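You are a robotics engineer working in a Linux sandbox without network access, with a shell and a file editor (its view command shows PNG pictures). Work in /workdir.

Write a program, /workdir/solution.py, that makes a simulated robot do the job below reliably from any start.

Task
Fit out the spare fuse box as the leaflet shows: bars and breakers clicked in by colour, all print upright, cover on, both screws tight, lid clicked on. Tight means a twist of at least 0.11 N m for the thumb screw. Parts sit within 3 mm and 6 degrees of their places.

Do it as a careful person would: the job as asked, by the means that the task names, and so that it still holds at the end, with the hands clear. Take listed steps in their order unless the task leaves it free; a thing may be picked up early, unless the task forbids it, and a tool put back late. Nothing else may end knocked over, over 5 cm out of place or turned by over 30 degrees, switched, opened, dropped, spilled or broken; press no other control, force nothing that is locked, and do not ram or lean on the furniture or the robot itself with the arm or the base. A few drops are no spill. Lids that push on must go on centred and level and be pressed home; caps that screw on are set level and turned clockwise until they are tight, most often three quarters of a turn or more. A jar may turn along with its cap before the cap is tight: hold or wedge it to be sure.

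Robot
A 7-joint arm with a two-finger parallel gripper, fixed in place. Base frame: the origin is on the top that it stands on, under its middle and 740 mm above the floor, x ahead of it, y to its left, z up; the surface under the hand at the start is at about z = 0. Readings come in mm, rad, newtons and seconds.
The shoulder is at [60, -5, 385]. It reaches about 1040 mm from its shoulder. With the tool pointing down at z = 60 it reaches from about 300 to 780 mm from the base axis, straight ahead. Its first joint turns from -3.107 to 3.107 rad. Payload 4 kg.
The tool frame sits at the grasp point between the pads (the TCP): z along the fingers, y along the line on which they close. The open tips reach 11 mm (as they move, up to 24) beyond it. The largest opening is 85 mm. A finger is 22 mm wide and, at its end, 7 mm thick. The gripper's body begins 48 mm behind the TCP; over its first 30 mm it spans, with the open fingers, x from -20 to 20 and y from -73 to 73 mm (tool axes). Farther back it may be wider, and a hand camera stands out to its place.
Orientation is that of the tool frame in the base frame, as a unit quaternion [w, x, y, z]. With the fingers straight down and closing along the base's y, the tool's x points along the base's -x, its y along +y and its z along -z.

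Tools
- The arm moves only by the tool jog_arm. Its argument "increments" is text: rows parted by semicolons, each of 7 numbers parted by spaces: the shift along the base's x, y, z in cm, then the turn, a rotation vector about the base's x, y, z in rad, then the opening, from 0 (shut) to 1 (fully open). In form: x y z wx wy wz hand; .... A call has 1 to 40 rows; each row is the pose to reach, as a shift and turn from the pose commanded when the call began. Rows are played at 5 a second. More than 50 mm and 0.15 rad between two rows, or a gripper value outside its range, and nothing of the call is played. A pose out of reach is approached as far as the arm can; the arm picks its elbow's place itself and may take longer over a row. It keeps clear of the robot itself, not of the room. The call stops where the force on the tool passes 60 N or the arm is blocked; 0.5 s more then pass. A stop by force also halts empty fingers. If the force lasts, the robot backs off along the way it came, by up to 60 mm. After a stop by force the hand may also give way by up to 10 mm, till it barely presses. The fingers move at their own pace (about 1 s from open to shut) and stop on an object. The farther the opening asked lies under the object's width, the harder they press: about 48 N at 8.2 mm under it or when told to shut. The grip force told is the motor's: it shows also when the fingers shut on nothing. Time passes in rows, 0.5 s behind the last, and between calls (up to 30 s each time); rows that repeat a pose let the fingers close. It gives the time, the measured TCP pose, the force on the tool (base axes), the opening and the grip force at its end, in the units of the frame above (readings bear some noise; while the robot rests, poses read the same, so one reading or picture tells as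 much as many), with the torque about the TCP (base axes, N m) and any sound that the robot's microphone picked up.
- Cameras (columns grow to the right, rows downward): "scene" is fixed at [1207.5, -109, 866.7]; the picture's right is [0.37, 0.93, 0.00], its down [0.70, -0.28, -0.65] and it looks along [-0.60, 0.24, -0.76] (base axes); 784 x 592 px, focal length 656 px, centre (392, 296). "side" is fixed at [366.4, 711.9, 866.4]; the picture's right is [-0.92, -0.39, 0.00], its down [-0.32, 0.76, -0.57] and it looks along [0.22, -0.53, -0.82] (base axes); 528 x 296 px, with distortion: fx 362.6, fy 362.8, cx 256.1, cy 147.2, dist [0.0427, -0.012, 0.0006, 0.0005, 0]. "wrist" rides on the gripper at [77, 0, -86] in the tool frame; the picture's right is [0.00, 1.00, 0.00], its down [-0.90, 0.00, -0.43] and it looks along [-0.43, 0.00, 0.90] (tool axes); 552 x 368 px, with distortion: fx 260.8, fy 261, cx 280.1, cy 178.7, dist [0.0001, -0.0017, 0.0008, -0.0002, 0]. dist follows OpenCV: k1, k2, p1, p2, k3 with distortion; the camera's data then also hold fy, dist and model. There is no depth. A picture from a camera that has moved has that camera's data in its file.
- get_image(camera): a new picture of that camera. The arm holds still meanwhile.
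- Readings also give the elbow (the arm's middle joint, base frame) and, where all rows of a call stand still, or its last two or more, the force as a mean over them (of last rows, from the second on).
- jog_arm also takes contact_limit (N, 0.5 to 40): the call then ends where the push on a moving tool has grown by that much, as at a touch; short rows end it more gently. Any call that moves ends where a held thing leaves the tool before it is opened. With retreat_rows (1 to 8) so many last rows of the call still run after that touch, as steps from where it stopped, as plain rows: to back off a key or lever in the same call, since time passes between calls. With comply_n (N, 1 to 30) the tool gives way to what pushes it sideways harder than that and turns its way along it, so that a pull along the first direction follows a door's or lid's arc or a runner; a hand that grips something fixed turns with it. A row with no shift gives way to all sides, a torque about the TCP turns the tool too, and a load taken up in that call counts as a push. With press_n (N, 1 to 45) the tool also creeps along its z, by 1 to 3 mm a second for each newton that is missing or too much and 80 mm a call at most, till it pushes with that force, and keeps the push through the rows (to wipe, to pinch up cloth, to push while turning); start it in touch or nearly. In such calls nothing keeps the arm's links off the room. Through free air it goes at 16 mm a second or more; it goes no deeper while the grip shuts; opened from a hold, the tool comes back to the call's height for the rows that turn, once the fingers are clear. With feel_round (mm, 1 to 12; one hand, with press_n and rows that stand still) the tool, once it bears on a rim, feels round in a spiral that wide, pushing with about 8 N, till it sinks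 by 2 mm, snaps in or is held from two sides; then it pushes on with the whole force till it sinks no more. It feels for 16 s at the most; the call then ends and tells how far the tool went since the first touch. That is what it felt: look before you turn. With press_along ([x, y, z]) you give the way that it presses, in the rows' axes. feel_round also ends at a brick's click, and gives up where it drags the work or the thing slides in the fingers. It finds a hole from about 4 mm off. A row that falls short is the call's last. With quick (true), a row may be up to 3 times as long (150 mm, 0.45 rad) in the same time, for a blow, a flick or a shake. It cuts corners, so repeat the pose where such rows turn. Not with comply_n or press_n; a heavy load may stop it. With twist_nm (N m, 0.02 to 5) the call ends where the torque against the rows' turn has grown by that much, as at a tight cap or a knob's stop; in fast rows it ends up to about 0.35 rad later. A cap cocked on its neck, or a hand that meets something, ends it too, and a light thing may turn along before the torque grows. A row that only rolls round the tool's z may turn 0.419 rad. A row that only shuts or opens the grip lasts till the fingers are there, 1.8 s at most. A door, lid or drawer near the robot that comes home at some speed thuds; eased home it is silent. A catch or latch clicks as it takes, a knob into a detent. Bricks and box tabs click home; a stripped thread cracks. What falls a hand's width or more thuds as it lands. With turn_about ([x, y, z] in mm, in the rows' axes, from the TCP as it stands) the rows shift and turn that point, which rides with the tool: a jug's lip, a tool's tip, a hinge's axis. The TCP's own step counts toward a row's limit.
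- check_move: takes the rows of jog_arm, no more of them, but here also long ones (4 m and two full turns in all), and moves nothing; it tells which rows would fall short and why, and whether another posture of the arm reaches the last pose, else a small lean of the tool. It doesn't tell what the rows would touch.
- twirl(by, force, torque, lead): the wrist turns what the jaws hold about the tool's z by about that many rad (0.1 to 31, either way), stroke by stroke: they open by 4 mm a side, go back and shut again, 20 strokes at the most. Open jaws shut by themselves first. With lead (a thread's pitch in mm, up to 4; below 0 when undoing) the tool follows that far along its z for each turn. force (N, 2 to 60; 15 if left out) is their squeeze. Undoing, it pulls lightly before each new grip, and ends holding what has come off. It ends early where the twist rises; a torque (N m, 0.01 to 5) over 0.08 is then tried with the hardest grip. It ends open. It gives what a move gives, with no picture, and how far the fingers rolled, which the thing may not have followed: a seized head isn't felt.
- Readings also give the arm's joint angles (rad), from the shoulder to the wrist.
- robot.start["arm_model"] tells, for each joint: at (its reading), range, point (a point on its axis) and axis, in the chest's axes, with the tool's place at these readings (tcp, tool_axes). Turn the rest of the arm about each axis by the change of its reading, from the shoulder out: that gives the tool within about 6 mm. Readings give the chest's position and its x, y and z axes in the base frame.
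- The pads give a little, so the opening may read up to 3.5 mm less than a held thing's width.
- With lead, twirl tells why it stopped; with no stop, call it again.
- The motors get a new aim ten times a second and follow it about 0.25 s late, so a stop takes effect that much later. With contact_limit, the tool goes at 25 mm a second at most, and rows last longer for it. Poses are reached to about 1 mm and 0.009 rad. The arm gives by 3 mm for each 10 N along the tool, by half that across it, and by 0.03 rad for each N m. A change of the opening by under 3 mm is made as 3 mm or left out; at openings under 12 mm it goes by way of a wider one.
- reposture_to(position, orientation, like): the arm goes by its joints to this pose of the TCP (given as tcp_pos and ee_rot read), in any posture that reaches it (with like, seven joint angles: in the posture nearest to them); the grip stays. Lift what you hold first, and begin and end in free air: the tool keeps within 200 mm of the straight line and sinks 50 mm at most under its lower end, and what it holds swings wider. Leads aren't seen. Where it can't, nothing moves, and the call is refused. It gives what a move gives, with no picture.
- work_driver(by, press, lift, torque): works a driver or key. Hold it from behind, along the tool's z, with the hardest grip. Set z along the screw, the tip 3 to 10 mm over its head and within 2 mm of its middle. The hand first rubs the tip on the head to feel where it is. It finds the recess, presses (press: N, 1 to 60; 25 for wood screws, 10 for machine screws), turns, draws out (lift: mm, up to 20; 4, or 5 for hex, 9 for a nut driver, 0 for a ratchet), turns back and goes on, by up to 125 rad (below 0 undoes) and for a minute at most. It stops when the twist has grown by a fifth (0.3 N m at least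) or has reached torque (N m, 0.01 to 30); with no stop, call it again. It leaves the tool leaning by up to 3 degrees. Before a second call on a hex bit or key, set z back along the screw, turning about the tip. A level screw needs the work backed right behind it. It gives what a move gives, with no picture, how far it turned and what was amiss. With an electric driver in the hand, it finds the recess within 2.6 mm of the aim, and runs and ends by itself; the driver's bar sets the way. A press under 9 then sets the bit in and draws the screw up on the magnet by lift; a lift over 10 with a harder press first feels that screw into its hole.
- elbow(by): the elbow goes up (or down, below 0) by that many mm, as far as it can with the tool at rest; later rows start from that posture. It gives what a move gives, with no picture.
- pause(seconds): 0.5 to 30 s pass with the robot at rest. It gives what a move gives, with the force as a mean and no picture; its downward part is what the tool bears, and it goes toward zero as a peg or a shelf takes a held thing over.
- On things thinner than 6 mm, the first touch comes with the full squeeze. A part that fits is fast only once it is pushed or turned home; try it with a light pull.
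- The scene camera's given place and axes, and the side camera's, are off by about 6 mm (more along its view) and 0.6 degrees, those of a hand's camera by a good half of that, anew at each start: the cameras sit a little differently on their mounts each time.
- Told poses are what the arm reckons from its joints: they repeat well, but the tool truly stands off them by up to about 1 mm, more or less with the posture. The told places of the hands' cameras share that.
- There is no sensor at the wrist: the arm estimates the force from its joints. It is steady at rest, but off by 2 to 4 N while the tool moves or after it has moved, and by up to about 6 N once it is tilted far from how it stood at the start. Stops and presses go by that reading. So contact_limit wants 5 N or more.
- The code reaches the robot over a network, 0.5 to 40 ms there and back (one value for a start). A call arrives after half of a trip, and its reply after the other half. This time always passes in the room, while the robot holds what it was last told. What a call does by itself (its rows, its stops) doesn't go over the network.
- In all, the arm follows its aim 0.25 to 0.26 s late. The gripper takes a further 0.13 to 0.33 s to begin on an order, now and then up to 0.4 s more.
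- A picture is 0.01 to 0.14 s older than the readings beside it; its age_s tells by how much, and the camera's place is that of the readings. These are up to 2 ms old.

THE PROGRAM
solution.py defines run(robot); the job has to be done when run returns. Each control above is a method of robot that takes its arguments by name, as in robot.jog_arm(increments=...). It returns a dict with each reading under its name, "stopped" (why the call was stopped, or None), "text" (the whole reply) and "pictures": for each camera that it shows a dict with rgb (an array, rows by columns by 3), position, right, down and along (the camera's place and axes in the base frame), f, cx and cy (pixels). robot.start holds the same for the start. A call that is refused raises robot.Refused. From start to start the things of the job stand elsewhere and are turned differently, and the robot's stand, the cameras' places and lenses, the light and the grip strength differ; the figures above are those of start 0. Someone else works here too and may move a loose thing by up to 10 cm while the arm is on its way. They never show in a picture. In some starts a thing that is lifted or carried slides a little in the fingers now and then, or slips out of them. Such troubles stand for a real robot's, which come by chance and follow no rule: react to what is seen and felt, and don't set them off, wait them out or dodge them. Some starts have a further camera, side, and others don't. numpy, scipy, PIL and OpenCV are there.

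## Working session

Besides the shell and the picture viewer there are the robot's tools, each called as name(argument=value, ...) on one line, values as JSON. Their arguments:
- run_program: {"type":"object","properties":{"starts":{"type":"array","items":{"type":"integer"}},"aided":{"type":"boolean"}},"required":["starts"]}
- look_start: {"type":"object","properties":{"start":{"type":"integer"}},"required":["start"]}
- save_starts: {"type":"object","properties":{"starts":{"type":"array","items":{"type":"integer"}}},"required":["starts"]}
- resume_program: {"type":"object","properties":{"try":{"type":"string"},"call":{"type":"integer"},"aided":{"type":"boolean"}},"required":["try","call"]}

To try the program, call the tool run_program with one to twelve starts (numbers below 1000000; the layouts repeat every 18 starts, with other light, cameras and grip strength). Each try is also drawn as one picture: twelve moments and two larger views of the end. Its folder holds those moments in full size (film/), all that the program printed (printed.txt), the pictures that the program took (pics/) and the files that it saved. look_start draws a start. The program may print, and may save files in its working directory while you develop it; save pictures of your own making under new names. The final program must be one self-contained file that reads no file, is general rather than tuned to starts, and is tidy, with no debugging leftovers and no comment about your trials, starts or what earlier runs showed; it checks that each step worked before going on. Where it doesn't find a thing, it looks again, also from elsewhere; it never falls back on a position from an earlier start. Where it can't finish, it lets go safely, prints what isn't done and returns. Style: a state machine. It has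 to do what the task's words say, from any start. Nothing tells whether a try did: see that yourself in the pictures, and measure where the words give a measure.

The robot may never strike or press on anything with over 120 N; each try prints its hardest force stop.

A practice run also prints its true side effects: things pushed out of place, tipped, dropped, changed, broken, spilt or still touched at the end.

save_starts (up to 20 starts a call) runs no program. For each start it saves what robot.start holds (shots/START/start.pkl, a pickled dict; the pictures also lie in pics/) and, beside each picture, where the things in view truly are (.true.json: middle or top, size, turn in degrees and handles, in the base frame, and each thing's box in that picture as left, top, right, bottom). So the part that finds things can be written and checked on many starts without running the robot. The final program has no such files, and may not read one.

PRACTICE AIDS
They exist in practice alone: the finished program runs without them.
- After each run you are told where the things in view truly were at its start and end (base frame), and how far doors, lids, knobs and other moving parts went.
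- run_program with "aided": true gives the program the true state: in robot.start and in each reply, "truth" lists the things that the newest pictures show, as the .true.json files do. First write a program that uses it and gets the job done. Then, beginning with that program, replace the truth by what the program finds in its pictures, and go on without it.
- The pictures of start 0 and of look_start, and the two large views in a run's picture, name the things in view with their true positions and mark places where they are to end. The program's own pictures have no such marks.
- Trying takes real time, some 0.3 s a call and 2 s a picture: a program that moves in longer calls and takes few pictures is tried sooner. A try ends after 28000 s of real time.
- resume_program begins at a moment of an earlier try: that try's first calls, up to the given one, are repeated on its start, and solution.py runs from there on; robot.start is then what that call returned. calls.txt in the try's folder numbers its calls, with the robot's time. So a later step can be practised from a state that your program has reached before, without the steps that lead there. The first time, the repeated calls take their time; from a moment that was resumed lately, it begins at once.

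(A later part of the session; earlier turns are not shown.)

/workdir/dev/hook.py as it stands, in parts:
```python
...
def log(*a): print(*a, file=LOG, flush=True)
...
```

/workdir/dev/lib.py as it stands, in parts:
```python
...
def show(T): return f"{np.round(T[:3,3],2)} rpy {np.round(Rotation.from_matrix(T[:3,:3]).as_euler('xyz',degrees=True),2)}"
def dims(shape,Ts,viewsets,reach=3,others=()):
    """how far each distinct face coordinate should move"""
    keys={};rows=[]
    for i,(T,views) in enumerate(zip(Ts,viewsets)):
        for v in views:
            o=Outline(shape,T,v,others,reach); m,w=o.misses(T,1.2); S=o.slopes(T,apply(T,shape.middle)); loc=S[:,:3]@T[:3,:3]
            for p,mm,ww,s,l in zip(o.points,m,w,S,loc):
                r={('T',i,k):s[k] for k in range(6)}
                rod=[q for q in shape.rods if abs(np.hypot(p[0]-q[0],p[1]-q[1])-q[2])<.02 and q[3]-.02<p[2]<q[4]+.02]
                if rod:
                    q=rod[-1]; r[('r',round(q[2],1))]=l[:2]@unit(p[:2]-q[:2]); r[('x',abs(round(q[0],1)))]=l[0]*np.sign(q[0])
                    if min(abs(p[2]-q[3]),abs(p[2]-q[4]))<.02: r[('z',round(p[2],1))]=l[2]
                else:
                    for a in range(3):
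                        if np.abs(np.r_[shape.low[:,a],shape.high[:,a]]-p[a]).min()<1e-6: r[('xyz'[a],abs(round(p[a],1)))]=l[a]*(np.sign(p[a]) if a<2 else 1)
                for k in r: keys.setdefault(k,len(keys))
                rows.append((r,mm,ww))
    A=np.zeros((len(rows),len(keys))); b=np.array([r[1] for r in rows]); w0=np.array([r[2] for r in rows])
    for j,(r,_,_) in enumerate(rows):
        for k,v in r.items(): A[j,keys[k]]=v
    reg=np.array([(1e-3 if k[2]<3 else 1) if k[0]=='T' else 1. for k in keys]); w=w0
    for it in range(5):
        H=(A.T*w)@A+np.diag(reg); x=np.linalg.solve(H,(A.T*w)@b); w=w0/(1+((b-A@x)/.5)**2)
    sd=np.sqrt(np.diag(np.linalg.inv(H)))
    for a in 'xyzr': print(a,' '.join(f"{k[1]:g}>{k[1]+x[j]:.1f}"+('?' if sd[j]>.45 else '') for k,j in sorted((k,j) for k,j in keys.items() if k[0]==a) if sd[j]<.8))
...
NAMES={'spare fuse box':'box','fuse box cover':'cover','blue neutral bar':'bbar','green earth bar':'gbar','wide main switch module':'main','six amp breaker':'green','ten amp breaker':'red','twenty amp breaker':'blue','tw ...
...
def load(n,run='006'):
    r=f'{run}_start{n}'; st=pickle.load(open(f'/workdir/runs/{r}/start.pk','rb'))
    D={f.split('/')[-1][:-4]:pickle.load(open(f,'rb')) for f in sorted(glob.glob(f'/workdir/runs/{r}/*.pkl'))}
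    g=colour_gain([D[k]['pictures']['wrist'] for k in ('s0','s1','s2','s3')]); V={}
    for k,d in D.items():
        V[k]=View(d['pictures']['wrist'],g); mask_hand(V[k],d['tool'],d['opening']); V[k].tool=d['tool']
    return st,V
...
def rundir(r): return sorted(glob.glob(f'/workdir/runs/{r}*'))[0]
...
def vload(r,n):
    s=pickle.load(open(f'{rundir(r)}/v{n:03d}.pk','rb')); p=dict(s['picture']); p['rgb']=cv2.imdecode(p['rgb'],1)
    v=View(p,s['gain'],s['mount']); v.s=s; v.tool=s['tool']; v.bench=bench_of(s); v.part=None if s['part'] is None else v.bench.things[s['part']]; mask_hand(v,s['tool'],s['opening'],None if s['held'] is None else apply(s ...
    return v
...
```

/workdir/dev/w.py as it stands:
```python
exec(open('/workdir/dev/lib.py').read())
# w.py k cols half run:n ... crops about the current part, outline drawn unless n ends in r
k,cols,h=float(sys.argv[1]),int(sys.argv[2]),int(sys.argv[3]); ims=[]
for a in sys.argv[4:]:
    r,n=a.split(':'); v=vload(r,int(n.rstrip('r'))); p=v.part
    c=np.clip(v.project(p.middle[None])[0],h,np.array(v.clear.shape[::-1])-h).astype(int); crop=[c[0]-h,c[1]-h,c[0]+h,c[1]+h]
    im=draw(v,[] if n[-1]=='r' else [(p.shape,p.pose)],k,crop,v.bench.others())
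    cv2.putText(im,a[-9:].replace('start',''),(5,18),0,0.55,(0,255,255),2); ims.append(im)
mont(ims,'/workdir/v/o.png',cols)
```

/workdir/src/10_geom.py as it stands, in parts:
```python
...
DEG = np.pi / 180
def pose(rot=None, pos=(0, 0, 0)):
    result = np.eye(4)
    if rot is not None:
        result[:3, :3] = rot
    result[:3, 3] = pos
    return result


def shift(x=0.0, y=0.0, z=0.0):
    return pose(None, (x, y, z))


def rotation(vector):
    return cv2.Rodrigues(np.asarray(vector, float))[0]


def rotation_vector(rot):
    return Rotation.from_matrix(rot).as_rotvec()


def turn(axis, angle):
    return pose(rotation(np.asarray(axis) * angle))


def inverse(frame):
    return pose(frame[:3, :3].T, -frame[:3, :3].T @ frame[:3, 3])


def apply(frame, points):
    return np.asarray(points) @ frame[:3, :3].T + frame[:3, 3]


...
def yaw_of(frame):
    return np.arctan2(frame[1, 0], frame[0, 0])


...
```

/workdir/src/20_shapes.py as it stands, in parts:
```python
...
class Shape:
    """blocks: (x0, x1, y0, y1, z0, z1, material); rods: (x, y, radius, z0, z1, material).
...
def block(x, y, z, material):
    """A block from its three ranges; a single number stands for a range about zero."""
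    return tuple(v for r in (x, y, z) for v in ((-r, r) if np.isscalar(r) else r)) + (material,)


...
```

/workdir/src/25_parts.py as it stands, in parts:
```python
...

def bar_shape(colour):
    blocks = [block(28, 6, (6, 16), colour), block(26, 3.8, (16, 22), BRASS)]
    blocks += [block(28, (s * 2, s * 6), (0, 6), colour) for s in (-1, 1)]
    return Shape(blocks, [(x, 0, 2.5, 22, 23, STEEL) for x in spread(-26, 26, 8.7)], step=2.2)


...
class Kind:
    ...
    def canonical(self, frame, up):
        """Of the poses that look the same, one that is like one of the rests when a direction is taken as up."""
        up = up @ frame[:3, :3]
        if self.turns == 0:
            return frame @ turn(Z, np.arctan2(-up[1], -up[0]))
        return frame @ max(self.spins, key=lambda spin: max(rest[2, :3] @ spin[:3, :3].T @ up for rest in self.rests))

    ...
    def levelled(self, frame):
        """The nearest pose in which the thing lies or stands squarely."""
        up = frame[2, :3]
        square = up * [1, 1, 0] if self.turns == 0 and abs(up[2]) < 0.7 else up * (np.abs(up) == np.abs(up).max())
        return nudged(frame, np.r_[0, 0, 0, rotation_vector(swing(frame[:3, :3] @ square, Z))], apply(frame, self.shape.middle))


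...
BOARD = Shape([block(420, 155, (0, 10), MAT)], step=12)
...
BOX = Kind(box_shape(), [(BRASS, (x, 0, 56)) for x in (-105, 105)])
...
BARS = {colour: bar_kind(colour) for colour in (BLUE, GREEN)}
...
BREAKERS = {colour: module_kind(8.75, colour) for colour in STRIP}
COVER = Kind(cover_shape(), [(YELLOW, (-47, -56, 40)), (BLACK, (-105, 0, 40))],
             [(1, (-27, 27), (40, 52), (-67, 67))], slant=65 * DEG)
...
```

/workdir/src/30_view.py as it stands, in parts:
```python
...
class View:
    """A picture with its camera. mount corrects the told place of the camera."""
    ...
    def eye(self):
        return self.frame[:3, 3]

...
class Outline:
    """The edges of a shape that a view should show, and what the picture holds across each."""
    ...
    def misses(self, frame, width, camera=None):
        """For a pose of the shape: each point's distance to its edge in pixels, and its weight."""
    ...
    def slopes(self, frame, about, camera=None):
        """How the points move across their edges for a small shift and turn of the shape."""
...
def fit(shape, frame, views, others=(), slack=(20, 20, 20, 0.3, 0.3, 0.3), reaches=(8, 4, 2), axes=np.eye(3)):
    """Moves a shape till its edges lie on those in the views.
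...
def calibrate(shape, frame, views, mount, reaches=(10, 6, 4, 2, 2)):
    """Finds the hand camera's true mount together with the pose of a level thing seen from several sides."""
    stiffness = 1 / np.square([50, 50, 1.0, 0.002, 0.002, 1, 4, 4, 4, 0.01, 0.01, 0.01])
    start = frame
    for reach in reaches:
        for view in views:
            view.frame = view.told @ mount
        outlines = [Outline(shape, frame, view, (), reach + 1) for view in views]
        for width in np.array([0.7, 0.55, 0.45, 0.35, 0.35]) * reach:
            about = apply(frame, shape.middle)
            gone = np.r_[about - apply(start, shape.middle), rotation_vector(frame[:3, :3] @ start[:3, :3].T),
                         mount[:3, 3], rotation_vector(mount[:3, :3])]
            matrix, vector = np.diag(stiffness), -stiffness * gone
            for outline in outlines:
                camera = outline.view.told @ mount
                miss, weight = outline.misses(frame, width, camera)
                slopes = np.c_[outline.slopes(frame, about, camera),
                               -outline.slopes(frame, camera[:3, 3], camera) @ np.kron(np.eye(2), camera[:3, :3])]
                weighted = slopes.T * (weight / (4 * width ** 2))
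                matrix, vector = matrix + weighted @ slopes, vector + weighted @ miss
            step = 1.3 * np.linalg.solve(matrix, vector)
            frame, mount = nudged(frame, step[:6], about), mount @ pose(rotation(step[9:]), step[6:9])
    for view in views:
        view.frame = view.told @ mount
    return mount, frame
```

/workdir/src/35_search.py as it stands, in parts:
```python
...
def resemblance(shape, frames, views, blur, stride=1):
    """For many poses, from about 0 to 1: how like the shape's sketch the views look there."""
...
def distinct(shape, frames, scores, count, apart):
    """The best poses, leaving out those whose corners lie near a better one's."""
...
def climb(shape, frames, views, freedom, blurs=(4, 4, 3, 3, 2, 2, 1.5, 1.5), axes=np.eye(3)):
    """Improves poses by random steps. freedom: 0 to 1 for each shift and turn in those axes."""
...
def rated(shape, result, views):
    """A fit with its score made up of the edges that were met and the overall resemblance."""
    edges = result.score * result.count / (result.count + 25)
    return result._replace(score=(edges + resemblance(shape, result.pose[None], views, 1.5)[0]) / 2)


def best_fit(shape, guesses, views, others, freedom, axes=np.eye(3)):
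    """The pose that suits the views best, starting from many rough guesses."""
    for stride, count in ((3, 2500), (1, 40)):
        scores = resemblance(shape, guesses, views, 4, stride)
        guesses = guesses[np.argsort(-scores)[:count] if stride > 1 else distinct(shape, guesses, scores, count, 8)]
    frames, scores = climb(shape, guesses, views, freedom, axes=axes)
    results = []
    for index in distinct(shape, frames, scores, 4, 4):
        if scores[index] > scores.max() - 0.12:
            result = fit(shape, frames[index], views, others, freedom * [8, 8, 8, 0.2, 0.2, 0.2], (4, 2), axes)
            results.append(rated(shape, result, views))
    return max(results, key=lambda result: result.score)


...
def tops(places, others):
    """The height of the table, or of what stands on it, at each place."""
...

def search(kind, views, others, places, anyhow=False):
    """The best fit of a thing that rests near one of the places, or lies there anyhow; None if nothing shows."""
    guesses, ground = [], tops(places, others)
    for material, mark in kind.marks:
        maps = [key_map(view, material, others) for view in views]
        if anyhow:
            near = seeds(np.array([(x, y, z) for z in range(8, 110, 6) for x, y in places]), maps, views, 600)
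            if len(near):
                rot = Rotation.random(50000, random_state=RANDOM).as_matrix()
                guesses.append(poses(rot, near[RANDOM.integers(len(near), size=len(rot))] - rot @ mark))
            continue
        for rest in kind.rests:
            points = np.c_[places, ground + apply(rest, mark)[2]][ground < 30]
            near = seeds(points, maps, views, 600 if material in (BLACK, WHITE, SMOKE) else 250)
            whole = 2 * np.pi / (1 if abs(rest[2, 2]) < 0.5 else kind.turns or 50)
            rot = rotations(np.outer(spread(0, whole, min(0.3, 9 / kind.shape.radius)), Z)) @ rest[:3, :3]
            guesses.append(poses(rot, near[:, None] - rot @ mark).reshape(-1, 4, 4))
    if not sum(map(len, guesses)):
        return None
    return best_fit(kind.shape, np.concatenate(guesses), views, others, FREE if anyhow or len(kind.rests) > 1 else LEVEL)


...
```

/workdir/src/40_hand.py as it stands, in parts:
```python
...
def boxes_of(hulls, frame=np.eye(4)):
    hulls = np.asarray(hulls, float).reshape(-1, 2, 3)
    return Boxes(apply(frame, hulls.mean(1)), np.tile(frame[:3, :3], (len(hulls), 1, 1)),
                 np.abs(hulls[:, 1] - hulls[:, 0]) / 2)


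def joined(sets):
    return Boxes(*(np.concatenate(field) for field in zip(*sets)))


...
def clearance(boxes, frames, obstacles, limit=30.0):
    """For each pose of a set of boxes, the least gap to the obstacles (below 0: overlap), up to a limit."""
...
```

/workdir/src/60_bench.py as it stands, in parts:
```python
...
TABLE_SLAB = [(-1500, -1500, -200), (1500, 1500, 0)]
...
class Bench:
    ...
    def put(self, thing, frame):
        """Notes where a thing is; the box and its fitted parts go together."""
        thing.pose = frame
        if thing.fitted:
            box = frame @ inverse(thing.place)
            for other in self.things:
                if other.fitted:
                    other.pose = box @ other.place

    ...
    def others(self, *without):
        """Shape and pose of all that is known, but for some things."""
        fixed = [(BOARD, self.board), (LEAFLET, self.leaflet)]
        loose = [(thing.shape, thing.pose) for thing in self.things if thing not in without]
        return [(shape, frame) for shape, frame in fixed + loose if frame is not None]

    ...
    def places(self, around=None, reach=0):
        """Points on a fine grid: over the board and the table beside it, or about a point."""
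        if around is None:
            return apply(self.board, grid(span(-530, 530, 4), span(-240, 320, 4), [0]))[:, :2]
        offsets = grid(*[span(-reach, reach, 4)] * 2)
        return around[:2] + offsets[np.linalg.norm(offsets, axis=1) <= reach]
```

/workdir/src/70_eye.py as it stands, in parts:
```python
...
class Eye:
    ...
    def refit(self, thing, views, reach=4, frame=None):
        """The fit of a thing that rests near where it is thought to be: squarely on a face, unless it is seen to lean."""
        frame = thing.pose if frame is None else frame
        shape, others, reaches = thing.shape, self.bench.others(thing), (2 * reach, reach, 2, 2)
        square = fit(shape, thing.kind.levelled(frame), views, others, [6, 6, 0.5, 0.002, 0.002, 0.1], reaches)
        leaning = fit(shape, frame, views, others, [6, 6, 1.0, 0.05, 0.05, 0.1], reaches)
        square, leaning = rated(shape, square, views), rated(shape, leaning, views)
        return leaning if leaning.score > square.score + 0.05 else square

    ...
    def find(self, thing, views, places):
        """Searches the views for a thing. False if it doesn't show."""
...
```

View /workdir/v/o.png

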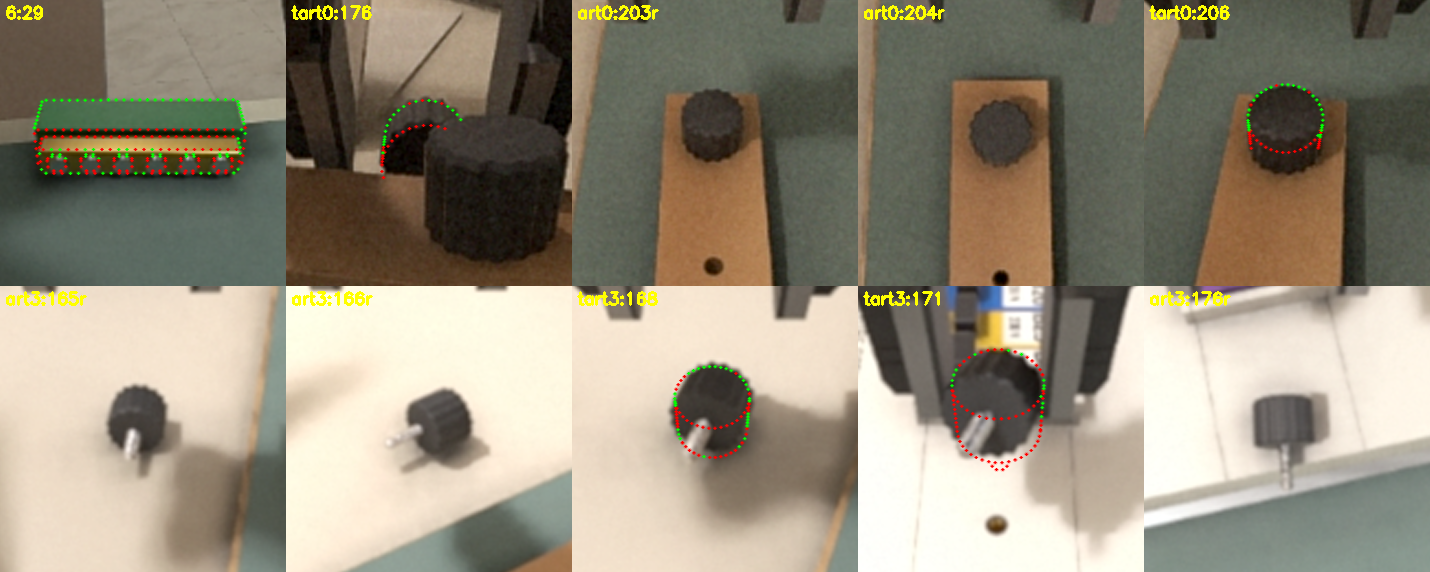

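```bash
cd /workdir
sed -n '/^def rundir/,/^def raw/p' dev/lib.py; cat > dev/k1.py <<'EOF'
exec(open('/workdir/dev/lib.py').read())
KINDS={'box':BOX,'cover':COVER,'green':BREAKERS[GREEN],'red':BREAKERS[RED],'blue':BREAKERS[BLUE],'yellow':BREAKERS[YELLOW],'purple':BREAKERS[PURPLE]}
def truth(r,n):
    t=pickle.load(open(f'{rundir(r)}/v{n:03d}.pk','rb'))['truth']; return t['things'] if isinstance(t,dict) else t
def true_mount(r,ns):
    vs=[vload(r,n) for n in ns]; mount=vs[-1].told; mount=inverse(vs[-1].told)@vs[-1].frame
    items=[]
    for v,n in zip(vs,ns):
        for x in truth(r,n):
            k=KINDS.get(NAMES.get(x['name']))
            if k and not x['tilt'] and x['foot_top_z'][0]<11: items.append((v,k.shape,shift(*x['centre'][:2],10)@turn(Z,x['yaw']*DEG)))
    for reach in (6,3,2):
        for v in vs: v.frame=v.told@mount
        os_=[(Outline(s,T,v,[o for o in v.bench.others() if o[0] is not s],reach+1),T) for v,s,T in items]
        for width in np.array([.7,.5,.35,.35])*reach:
            A=np.eye(6)*1e-6; b=np.zeros(6)
            for o,T in os_:
                if not len(o.points): continue
                c=o.view.told@mount; m,w=o.misses(T,width,c); S=-o.slopes(T,c[:3,3],c)@np.kron(np.eye(2),c[:3,:3]); A+=(S.T*w)@S; b+=(S.T*w)@m
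            s=1.3*np.linalg.solve(A,b); mount=mount@pose(rotation(s[3:]),s[:3])
    return mount
def ms(m): return f'{m[:3,3]} {rotation_vector(m[:3,:3])/DEG}'
if __name__=='__main__':
  for n in sys.argv[1:]:
    r=f'026_start{n}'; v=vload(r,12); m=inverse(v.told)@v.frame
    t=true_mount(r,list(range(3,60,2))); pickle.dump(t,open(f'dev/tm{n}.pk','wb'))
    print(n,'mine',ms(m),'true',ms(t),'box',v.bench.box.pose[:3,3],[x['centre'] for x in truth(r,8) if x['name'].startswith('spare')],flush=True)
EOF
export OMP_NUM_THREADS=1 OPENBLAS_NUM_THREADS=1; python3 dev/k1.py 0 3 4 > /tmp/a & python3 dev/k1.py 6 10 14 >/tmp/b; wait; cat /tmp/a /tmp/b
```

```text
def rundir(r): return sorted(glob.glob(f'/workdir/runs/{r}*'))[0]
def bench_of(s):
    b=Bench(); b.board,b.leaflet=s['board'],s['leaflet']
    for t,p,f in zip(b.things,s['poses'],s['fitted']): t.pose,t.fitted=p,f
    return b
def vload(r,n):
    s=pickle.load(open(f'{rundir(r)}/v{n:03d}.pk','rb')); p=dict(s['picture']); p['rgb']=cv2.imdecode(p['rgb'],1)
    v=View(p,s['gain'],s['mount']); v.s=s; v.tool=s['tool']; v.bench=bench_of(s); v.part=None if s['part'] is None else v.bench.things[s['part']]; mask_hand(v,s['tool'],s['opening'],None if s['held'] is None else apply(s['held'],v.part.shape.corners))
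    return v
def raw(v,k=2,crop=None,gam=0.7):
0 mine [ 2.16 -1.31  3.44] [-0.15 -0.2   0.03] true [ 1.88 -2.76  4.73] [-0.3  -0.19  0.11] box [529.51  88.9   12.08] [[529.0, 89.0, 39.0]]
3 mine [-2.03 -6.19  0.41] [-0.1  -0.05  0.11] true [-1.61 -5.63  0.26] [ 0.13 -0.36  0.06] box [602.09 -77.02  10.27] [[601.0, -75.0, 39.0]]
4 mine [-5.69 -1.75 -0.2 ] [0.04 0.2  0.26] true [-5.51 -1.82  0.5 ] [0.07 0.12 0.13] box [547.16 -11.01  10.56] [[547.0, -11.0, 39.0]]
6 mine [ 0.59 -3.95 -2.15] [-0.38  0.12  0.13] true [ 0.97 -3.2  -2.2 ] [-0.22 -0.02  0.08] box [544.75 -49.9    9.6 ] [[544.0, -49.0, 39.0]]
10 mine [-1.44 -0.72 -7.12] [-0.28  0.22 -0.11] true [-2.39  0.85 -8.52] [-0.01  0.33 -0.12] box [581.15 -14.     9.44] [[580.0, -14.0, 39.0]]
14 mine [1.79 3.68 5.83] [ 0.18  0.37 -0.06] true [2.05 2.55 7.31] [ 0.05  0.24 -0.04] box [527.01  31.19  11.55] [[527.0, 32.0, 39.0]]
```

```bash
cd /workdir; sed -i "s/reg=np.array(\[(1e-3 if k\[2\]<3 else 1) if/reg=np.array([[1e-3,1e-3,FIXZ,FIXZ*1e3+1,FIXZ*1e3+1,1][k[2]] if/; s/^def dims/FIXZ=1e-3\ndef dims/" dev/lib.py
cat > dev/groups.py <<'EOF'
exec(open('/workdir/dev/k1.py').read().split("if __name__")[0])
import re
TN={'fuse box':'spare','cover':'fuse box cover','blue bar':'blue neu','green bar':'green ear','main switch':'wide','green breaker':'six','red breaker':'ten','blue breaker':'twenty amp','yellow breaker':'twenty-five','purple breaker':'thirty','left screw':'thumb','right screw':'thumb','lid':'smoked'}
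def states(r):
    """[(state, part, [view numbers])]"""
    out=[]
    for l in open(rundir(r)+'/log.txt'):
        if l.startswith('=='): out.append((l.split()[1],' '.join(l.split('#')[0].split()[2:]),[]))
        if 'picture v' in l: out[-1][2].append(int(l.split()[-1][1:]))
    return out
def tr(r,n,name,near):
    c=[x for x in truth(r,n) if x['name'].startswith(TN[name])]
    return min(c,key=lambda x:np.linalg.norm(x['centre']-near)) if c else None
def picks(r):
    s=states(r)
    return [(a[1],a[2][-2:],c[2]) for a,b,c,d in zip(s,s[1:],s[2:],s[3:]) if (a[0],c[0],d[0])==('locate','approach','grasp')]
EOF
cat > dev/k2.py <<'EOF'
exec(open('/workdir/dev/groups.py').read())
FIXZ=1e3
for what in sys.argv[1:]:
  for stand in (1,0):
    Ts,Vs=[],[]
    for n in (0,3,4,6,10,14):
        r=f'026_start{n}'; m=pickle.load(open(f'dev/tm{n}.pk','rb'))
        for name,a,b in picks(r):
            if what not in name: continue
            vs=[vload(r,k) for k in a+b]; p=vs[-1].part; x=tr(r,b[0],name,p.middle)
            if not x or x['tilt']!=(0 if stand else 90) or abs(p.pose[2,2]-stand)>.2: continue
            for v in vs: v.frame=v.told@m
            T=p.kind.levelled(p.pose); T=shift(z=x['centre'][2]-apply(T,p.shape.middle)[2])@T
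            if x['foot_top_z'][0]==10: T=shift(z=10-apply(T,p.shape.corners)[:,2].min())@T
            T=fit(p.shape,T,vs,(),[6,6,.01,1e-4,1e-4,.1],(4,2,2)).pose; Ts.append(T); Vs.append(vs); shape=p.shape
            if what=='bar' and 'green' in name: Ts.pop(); Vs.pop(); shape=BARS[BLUE].shape
    print(what,'standing' if stand else 'lying',len(Ts))
    if Ts: dims(shape,Ts,Vs,3)
EOF
export OMP_NUM_THREADS=1 OPENBLAS_NUM_THREADS=1; python3 dev/k2.py bar lid > /tmp/a & python3 dev/k2.py screw main >/tmp/b; wait; cat /tmp/a /tmp/b
```

```text
bar standing 6
x 4.3>4.2 13>12.8 21.7>21.3 26>25.9 28>27.8
y 2>2.1? 3.8>3.5 6>6.1
z 0>0.9 16>16.7 22>23.3 23>24.3
r 2.5>2.3
bar lying 8
x 4.3>4.3 13>12.9 21.7>21.6 26>26.1 28>27.9
y 2>1.7 3.8>4.1 6>6.5
z 0>-0.2? 6>5.9? 16>15.8? 22>22.5? 23>23.1?
r 2.5>2.8
lid standing 5
x 70.5>70.4
y 30>29.9
z 0>0.9 20>20.1
r 
lid lying 0
screw standing 3
x 
y 
z 14>14.8? 29>28.7
r 2>2.0? 9.5>9.5
screw lying 11
x 
y 
z 0>0.2? 14>14.1? 29>28.7?
r 2>1.8 9.5>9.5
main standing 5
x 15.8>15.5 17.8>17.8
y 7>7.2 15>14.8 18>18.2 22.5>22.4 40>40.0
z 0>0.7 6>5.8 50>49.8 67>66.8 75>75.2
r 
main lying 7
x 15.8>15.9 17.8>18.1
y 7>7.1 15>14.8 18>18.2 22.5>22.5 40>40.1
z 0>0.5 6>5.7 50>49.8 67>66.9 75>75.1?
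r 
```

```bash
cd /workdir; cat > dev/sub.py <<'EOF'
def sub(p,*pairs):
    p='/workdir/'+p; s=open(p).read()
    for a,b in pairs:
        assert s.count(a)==1,(p,a,s.count(a)); s=s.replace(a,b)
    open(p,'w').write(s)
EOF
python3 - <<'EOF'
exec(open('/workdir/dev/sub.py').read())
sub('src/25_parts.py' if 'def bar_shape' in open('/workdir/src/25_parts.py').read() else 'src/20_shapes.py',
("""    blocks = [block(28, 6, (6, 16), colour), block(26, 3.8, (16, 22), BRASS)]
    blocks += [block(28, (s * 2, s * 6), (0, 6), colour) for s in (-1, 1)]
    return Shape(blocks, [(x, 0, 2.5, 22, 23, STEEL)""","""    blocks = [block(28, 6.1, (6, 16.3), colour), block(26, 3.8, (16.3, 23), BRASS)]
    blocks += [block(28, (s * 2, s * 6.1), (0, 6), colour) for s in (-1, 1)]
    return Shape(blocks, [(x, 0, 2.5, 23, 23.7, STEEL)"""))
sub('src/30_view.py',("[50, 50, 1.0, 0.002, 0.002, 1, 4, 4, 4, 0.01, 0.01, 0.01]","[50, 50, 0.1, 0.001, 0.001, 1, 5, 5, 8, 0.01, 0.01, 0.01]"))
sub('src/35_search.py',
("""def best_fit(shape, guesses, views, others, freedom, axes=np.eye(3)):
    \"\"\"The pose that suits the views best, starting from many rough guesses.\"\"\"
    for stride, count in ((3, 2500), (1, 40)):
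        scores = resemblance(shape, guesses, views, 4, stride)
        guesses = guesses[np.argsort(-scores)[:count] if stride > 1 else distinct(shape, guesses, scores, count, 8)]
    frames, scores = climb(shape, guesses, views, freedom, axes=axes)
""","""def sunk(shape, frames, others):
    \"\"\"Which poses would have a thing well inside the table or the board.\"\"\"
    ground = joined([boxes_of(TABLE_SLAB)] + [boxes_of(BOARD.hulls, frame) for other, frame in others if other is BOARD])
    return clearance(boxes_of(shape.hulls), frames, ground, 0.0) < -7


def best_fit(shape, guesses, views, others, freedom):
    \"\"\"The pose that suits the views best, starting from many rough guesses.\"\"\"
    guesses = guesses[np.argsort(-resemblance(shape, guesses, views, 4, 3))[:2500]]
    scores = resemblance(shape, guesses, views, 4) - sunk(shape, guesses, others)
    frames, scores = climb(shape, guesses[distinct(shape, guesses, scores, 40, 8)], views, freedom)
    scores = scores - sunk(shape, frames, others)
"""),
("freedom * [8, 8, 8, 0.2, 0.2, 0.2], (4, 2), axes)","freedom * [8, 8, 8, 0.2, 0.2, 0.2], (4, 2))"),
("""def search(kind, views""","""def settled(kind, frame, others):
    \"\"\"The nearest pose in which a thing rests squarely; on the top under it, if it is about as high as that.\"\"\"
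    frame = kind.levelled(frame)
    up = kind.canonical(frame, Z)[2, :3]
    rest = max(kind.rests, key=lambda rest: rest[2, :3] @ up)
    rise = tops(apply(frame, kind.shape.middle)[None, :2], others)[0] + rest[2, 3] - frame[2, 3]
    return shift(z=rise) @ frame if abs(rise) < 7 else frame


def search(kind, views"""))
sub('src/70_eye.py',
("""        square = fit(shape, thing.kind.levelled(frame), views, others, [6, 6, 0.5, 0.002, 0.002, 0.1], reaches)
        leaning = fit(shape, frame, views, others, [6, 6, 1.0, 0.05, 0.05, 0.1], reaches)
        square, leaning = rated(shape, square, views), rated(shape, leaning, views)
""","""        square = frame if thing.fitted else settled(thing.kind, frame, others)
        square = rated(shape, fit(shape, square, views, others, [6, 6, 0.4, 0.002, 0.002, 0.1], reaches), views)
        if thing.fitted:
            return square
        leaning = rated(shape, fit(shape, frame, views, others, [6, 6, 1.0, 0.05, 0.05, 0.1], reaches), views)
"""))
sub('src/60_bench.py',
("""            box = frame @ inverse(thing.place)
""","""            box = frame @ inverse(thing.place)
            box = shift(*box[:2, 3], BOARD.bounds[1, 2]) @ turn(Z, yaw_of(box))
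"""))
EOF
cat > dev/k3.py <<'EOF'
exec(open('/workdir/dev/k1.py').read().split("if __name__")[0])
for n in sys.argv[1:]:
    r=f'026_start{n}'; vs=[vload(r,k) for k in range(3,10)]; b=vload(r,10).bench; g=vload(r,10).s['gain']
    vs2=[View(v.picture,g) for v in vs]
    for a,c in zip(vs2,vs): a.clear=c.clear
    b.box.fitted=True; b.put(b.box,b.box.pose)
    m,T=calibrate(BOX.shape,b.box.pose,vs2,np.eye(4)); pickle.dump(m,open(f'dev/nm{n}.pk','wb'))
    print(n,'mine',ms(m),'true',ms(pickle.load(open(f'dev/tm{n}.pk','rb'))),T[:3,3],flush=True)
EOF
cat > dev/k4.py <<'EOF'
exec(open('/workdir/dev/groups.py').read())
# find() on every locate/check pair
import os
def load(r,ks):
    vs=[vload(r,k) for k in ks]; n=r.split('start')[1]
    if r.startswith('026'):
        m=pickle.load(open(f'dev/nm{n}.pk','rb'))
        for v in vs: v.frame=v.told@m
    e=Eye.__new__(Eye); e.bench=vs[0].bench; e.bench.box.fitted=True; e.bench.put(e.bench.box,e.bench.box.pose); return vs,e,vs[0].part
if __name__=='__main__':
  for r in sys.argv[1:]:
    out=[]
    for st,name,ks in states(r):
        if st not in('locate','check') or len(ks)!=2 or not re.search(os.environ.get('ONLY',''),name): continue
        vs,e,p=load(r,ks)
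        if p.pose is None: continue
        ok=e.find(p,vs,e.bench.places(p.middle,130)); x=tr(r,ks[0],name,p.middle) or tr(r,ks[1],name,p.middle)
        sc=rated(p.shape,fit(p.shape,p.pose,vs,e.bench.others(p),[.1]*3+[.001]*3,(2,)),vs).score
        if not x: print(r,ks,name,'no truth',ok,round(sc,2)); continue
        d=p.middle-x['centre']; t=np.arccos(min(1,p.pose[2,2]))/DEG
        out.append(np.r_[d,sc])
        if np.linalg.norm(d)>2.5 or abs(t-x['tilt'])>4 or not ok or sc<.4 or st=='check' and 'screw' in name: print(r[9:],ks[0],st,name,ok,d.round(1),f"tilt {x['tilt']}/{t:.0f} {sc:.2f}",flush=True)
    print(r,len(out),'median',np.median(out,0),flush=True)
EOF
export OMP_NUM_THREADS=1 OPENBLAS_NUM_THREADS=1; (python3 dev/k3.py 0 3 4; python3 dev/k4.py 026_start{0,3,4}) > /tmp/a 2>&1 & (python3 dev/k3.py 6 10 14;  python3 dev/k4.py 026_start{6,10,14}) >/tmp/b 2>&1; wait; cat /tmp/a /tmp/b
```

```text
0 mine [ 2.09 -3.27  5.4 ] [-0.43 -0.18  0.03] true [ 1.88 -2.76  4.73] [-0.3  -0.19  0.11] [529.61  88.87  10.07]
3 mine [-2.   -6.28  0.63] [-0.11 -0.05  0.11] true [-1.61 -5.63  0.26] [ 0.13 -0.36  0.06] [602.11 -77.02  10.01]
4 mine [-5.72 -2.23  0.31] [-0.03  0.21  0.26] true [-5.51 -1.82  0.5 ] [0.07 0.12 0.13] [547.19 -11.02  10.03]
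0 201 check left screw True [ 0.2  0.5 -0.7] tilt 0/3 0.79
0 214 check right screw True [ 0.7  0.3 -0.4] tilt 90/90 0.67
0 232 check right screw True [ 0.9 -0.5 -0.2] tilt 0/2 0.82
026_start0 32 median [ 0.82 -0.21 -0.12  0.67]
3 33 locate green bar True [ 1.7 -2.   0.4] tilt 90/90 0.66
3 47 locate green bar True [ 1.9 -3.1  0.5] tilt 0/0 0.47
3 117 locate yellow breaker True [ 1.8 -1.7 -0.7] tilt 0/0 0.60
3 135 locate cover True [ 0.4 -2.1  1.4] tilt 0/0 0.62
3 145 check cover True [ 1.2 -1.7  1.9] tilt 0/0 0.73
3 163 check left screw True [ 1.2 -1.2  0.2] tilt 0/5 0.76
3 165 locate right screw True [ 1.5 -2.8 -0.2] tilt 90/90 0.59
3 174 check right screw True [-3.5  4.4 -9.5] tilt 90/0 0.56
3 176 locate right screw True [-3.8  4.8 -9.5] tilt 90/0 0.41
3 185 check right screw True [ 4.1  4.2 -9.4] tilt 90/0 0.57
026_start3 25 median [ 1.13 -1.63 -0.31  0.64]
4 138 check left screw True [-0.8 -1.8 -4.4] tilt 0/0 0.54
4 152 check right screw True [-0.7  0.5 -0.2] tilt 0/2 0.80
026_start4 21 median [-0.23  0.37 -0.06  0.69]
6 mine [ 0.61 -3.53 -2.55] [-0.31  0.11  0.13] true [ 0.97 -3.2  -2.2 ] [-0.22 -0.02  0.08] [544.72 -49.89  10.  ]
10 mine [-1.44 -0.1  -7.73] [-0.19  0.21 -0.1 ] true [-2.39  0.85 -8.52] [-0.01  0.33 -0.12] [581.13 -13.98  10.05]
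14 mine [1.68 2.13 7.3 ] [-0.05  0.39 -0.06] true [2.05 2.55 7.31] [ 0.05  0.24 -0.04] [527.1   31.16  10.03]
6 10 locate blue bar True [-0.4 -1.   0.3] tilt 90/83 0.73
026_start6 13 median [ 0.08 -0.28  0.26  0.58]
10 26 locate green bar True [ 0.9  0.6 -0.1] tilt 124/117 0.80
10 141 check left screw True [ 1.5  0.5 -0.1] tilt 0/3 0.82
10 159 check right screw True [ 0.6  0.9 -0.5] tilt 0/4 0.82
026_start10 21 median [ 0.93  0.31 -0.41  0.71]
14 130 check right screw True [ 0.  -0.7 -0.5] tilt 0/5 0.80
14 141 check left screw True [ 0.8 -0.6 -0.3] tilt 0/1 0.81
026_start14 19 median [ 0.49 -0.8  -0.3   0.66]
```

```bash
cd /workdir; ls; wc -l src/*.py; ls dev; nproc; free -g
```

```text
__pycache__
dev
pics
runs
shots
solution.py
src
start0
tools_list.py
v
   113 src/10_geom.py
   164 src/20_shapes.py
   114 src/25_parts.py
   271 src/30_view.py
   198 src/35_search.py
   126 src/40_hand.py
   189 src/50_arm.py
    96 src/60_bench.py
   258 src/65_plan.py
    97 src/70_eye.py
   483 src/80_job.py
  2109 total
_r.py
a1.py
a2.py
a3.py
a4.py
a5.py
a6.py
a7.py
a8.py
b0.pk
b1.pk
b10.pk
b14.pk
b16.pk
b17.pk
b3.pk
b4.pk
b7.pk
b9.pk
ba.py
base0.py
build.sh
c1.py
c2.py
c3.py
c4.py
c5.py
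c6.py
c7.py
c8.py
cl.py
col.py
e1.py
e2.py
e3.py
e_feel.py
groups.py
h1.py
hook.py
k1.py
k2.py
k3.py
k4.py
lf.sh
lg.sh
lib.py
m1.py
mont.py
mounts.pk
nm0.pk
nm10.pk
nm14.pk
nm3.pk
nm4.pk
nm6.pk
p1.py
p2.py
pk.py
quick.py
res.py
s1.py
s2.py
samples.pk
sub.py
tm0.pk
tm10.pk
tm14.pk
tm3.pk
tm4.pk
tm6.pk
tri.py
v.py
w.py
w0.pk
w1.pk
w10.pk
w14.pk
w16.pk
w17.pk
w3.pk
w4.pk
w7.pk
w9.pk
worlds.pk
x1.py
x2.py
xlib.py
2
               total        used        free      shared  buff/cache   available
Mem:               3           0           3           0           0           3
Swap:              0           0           0
```

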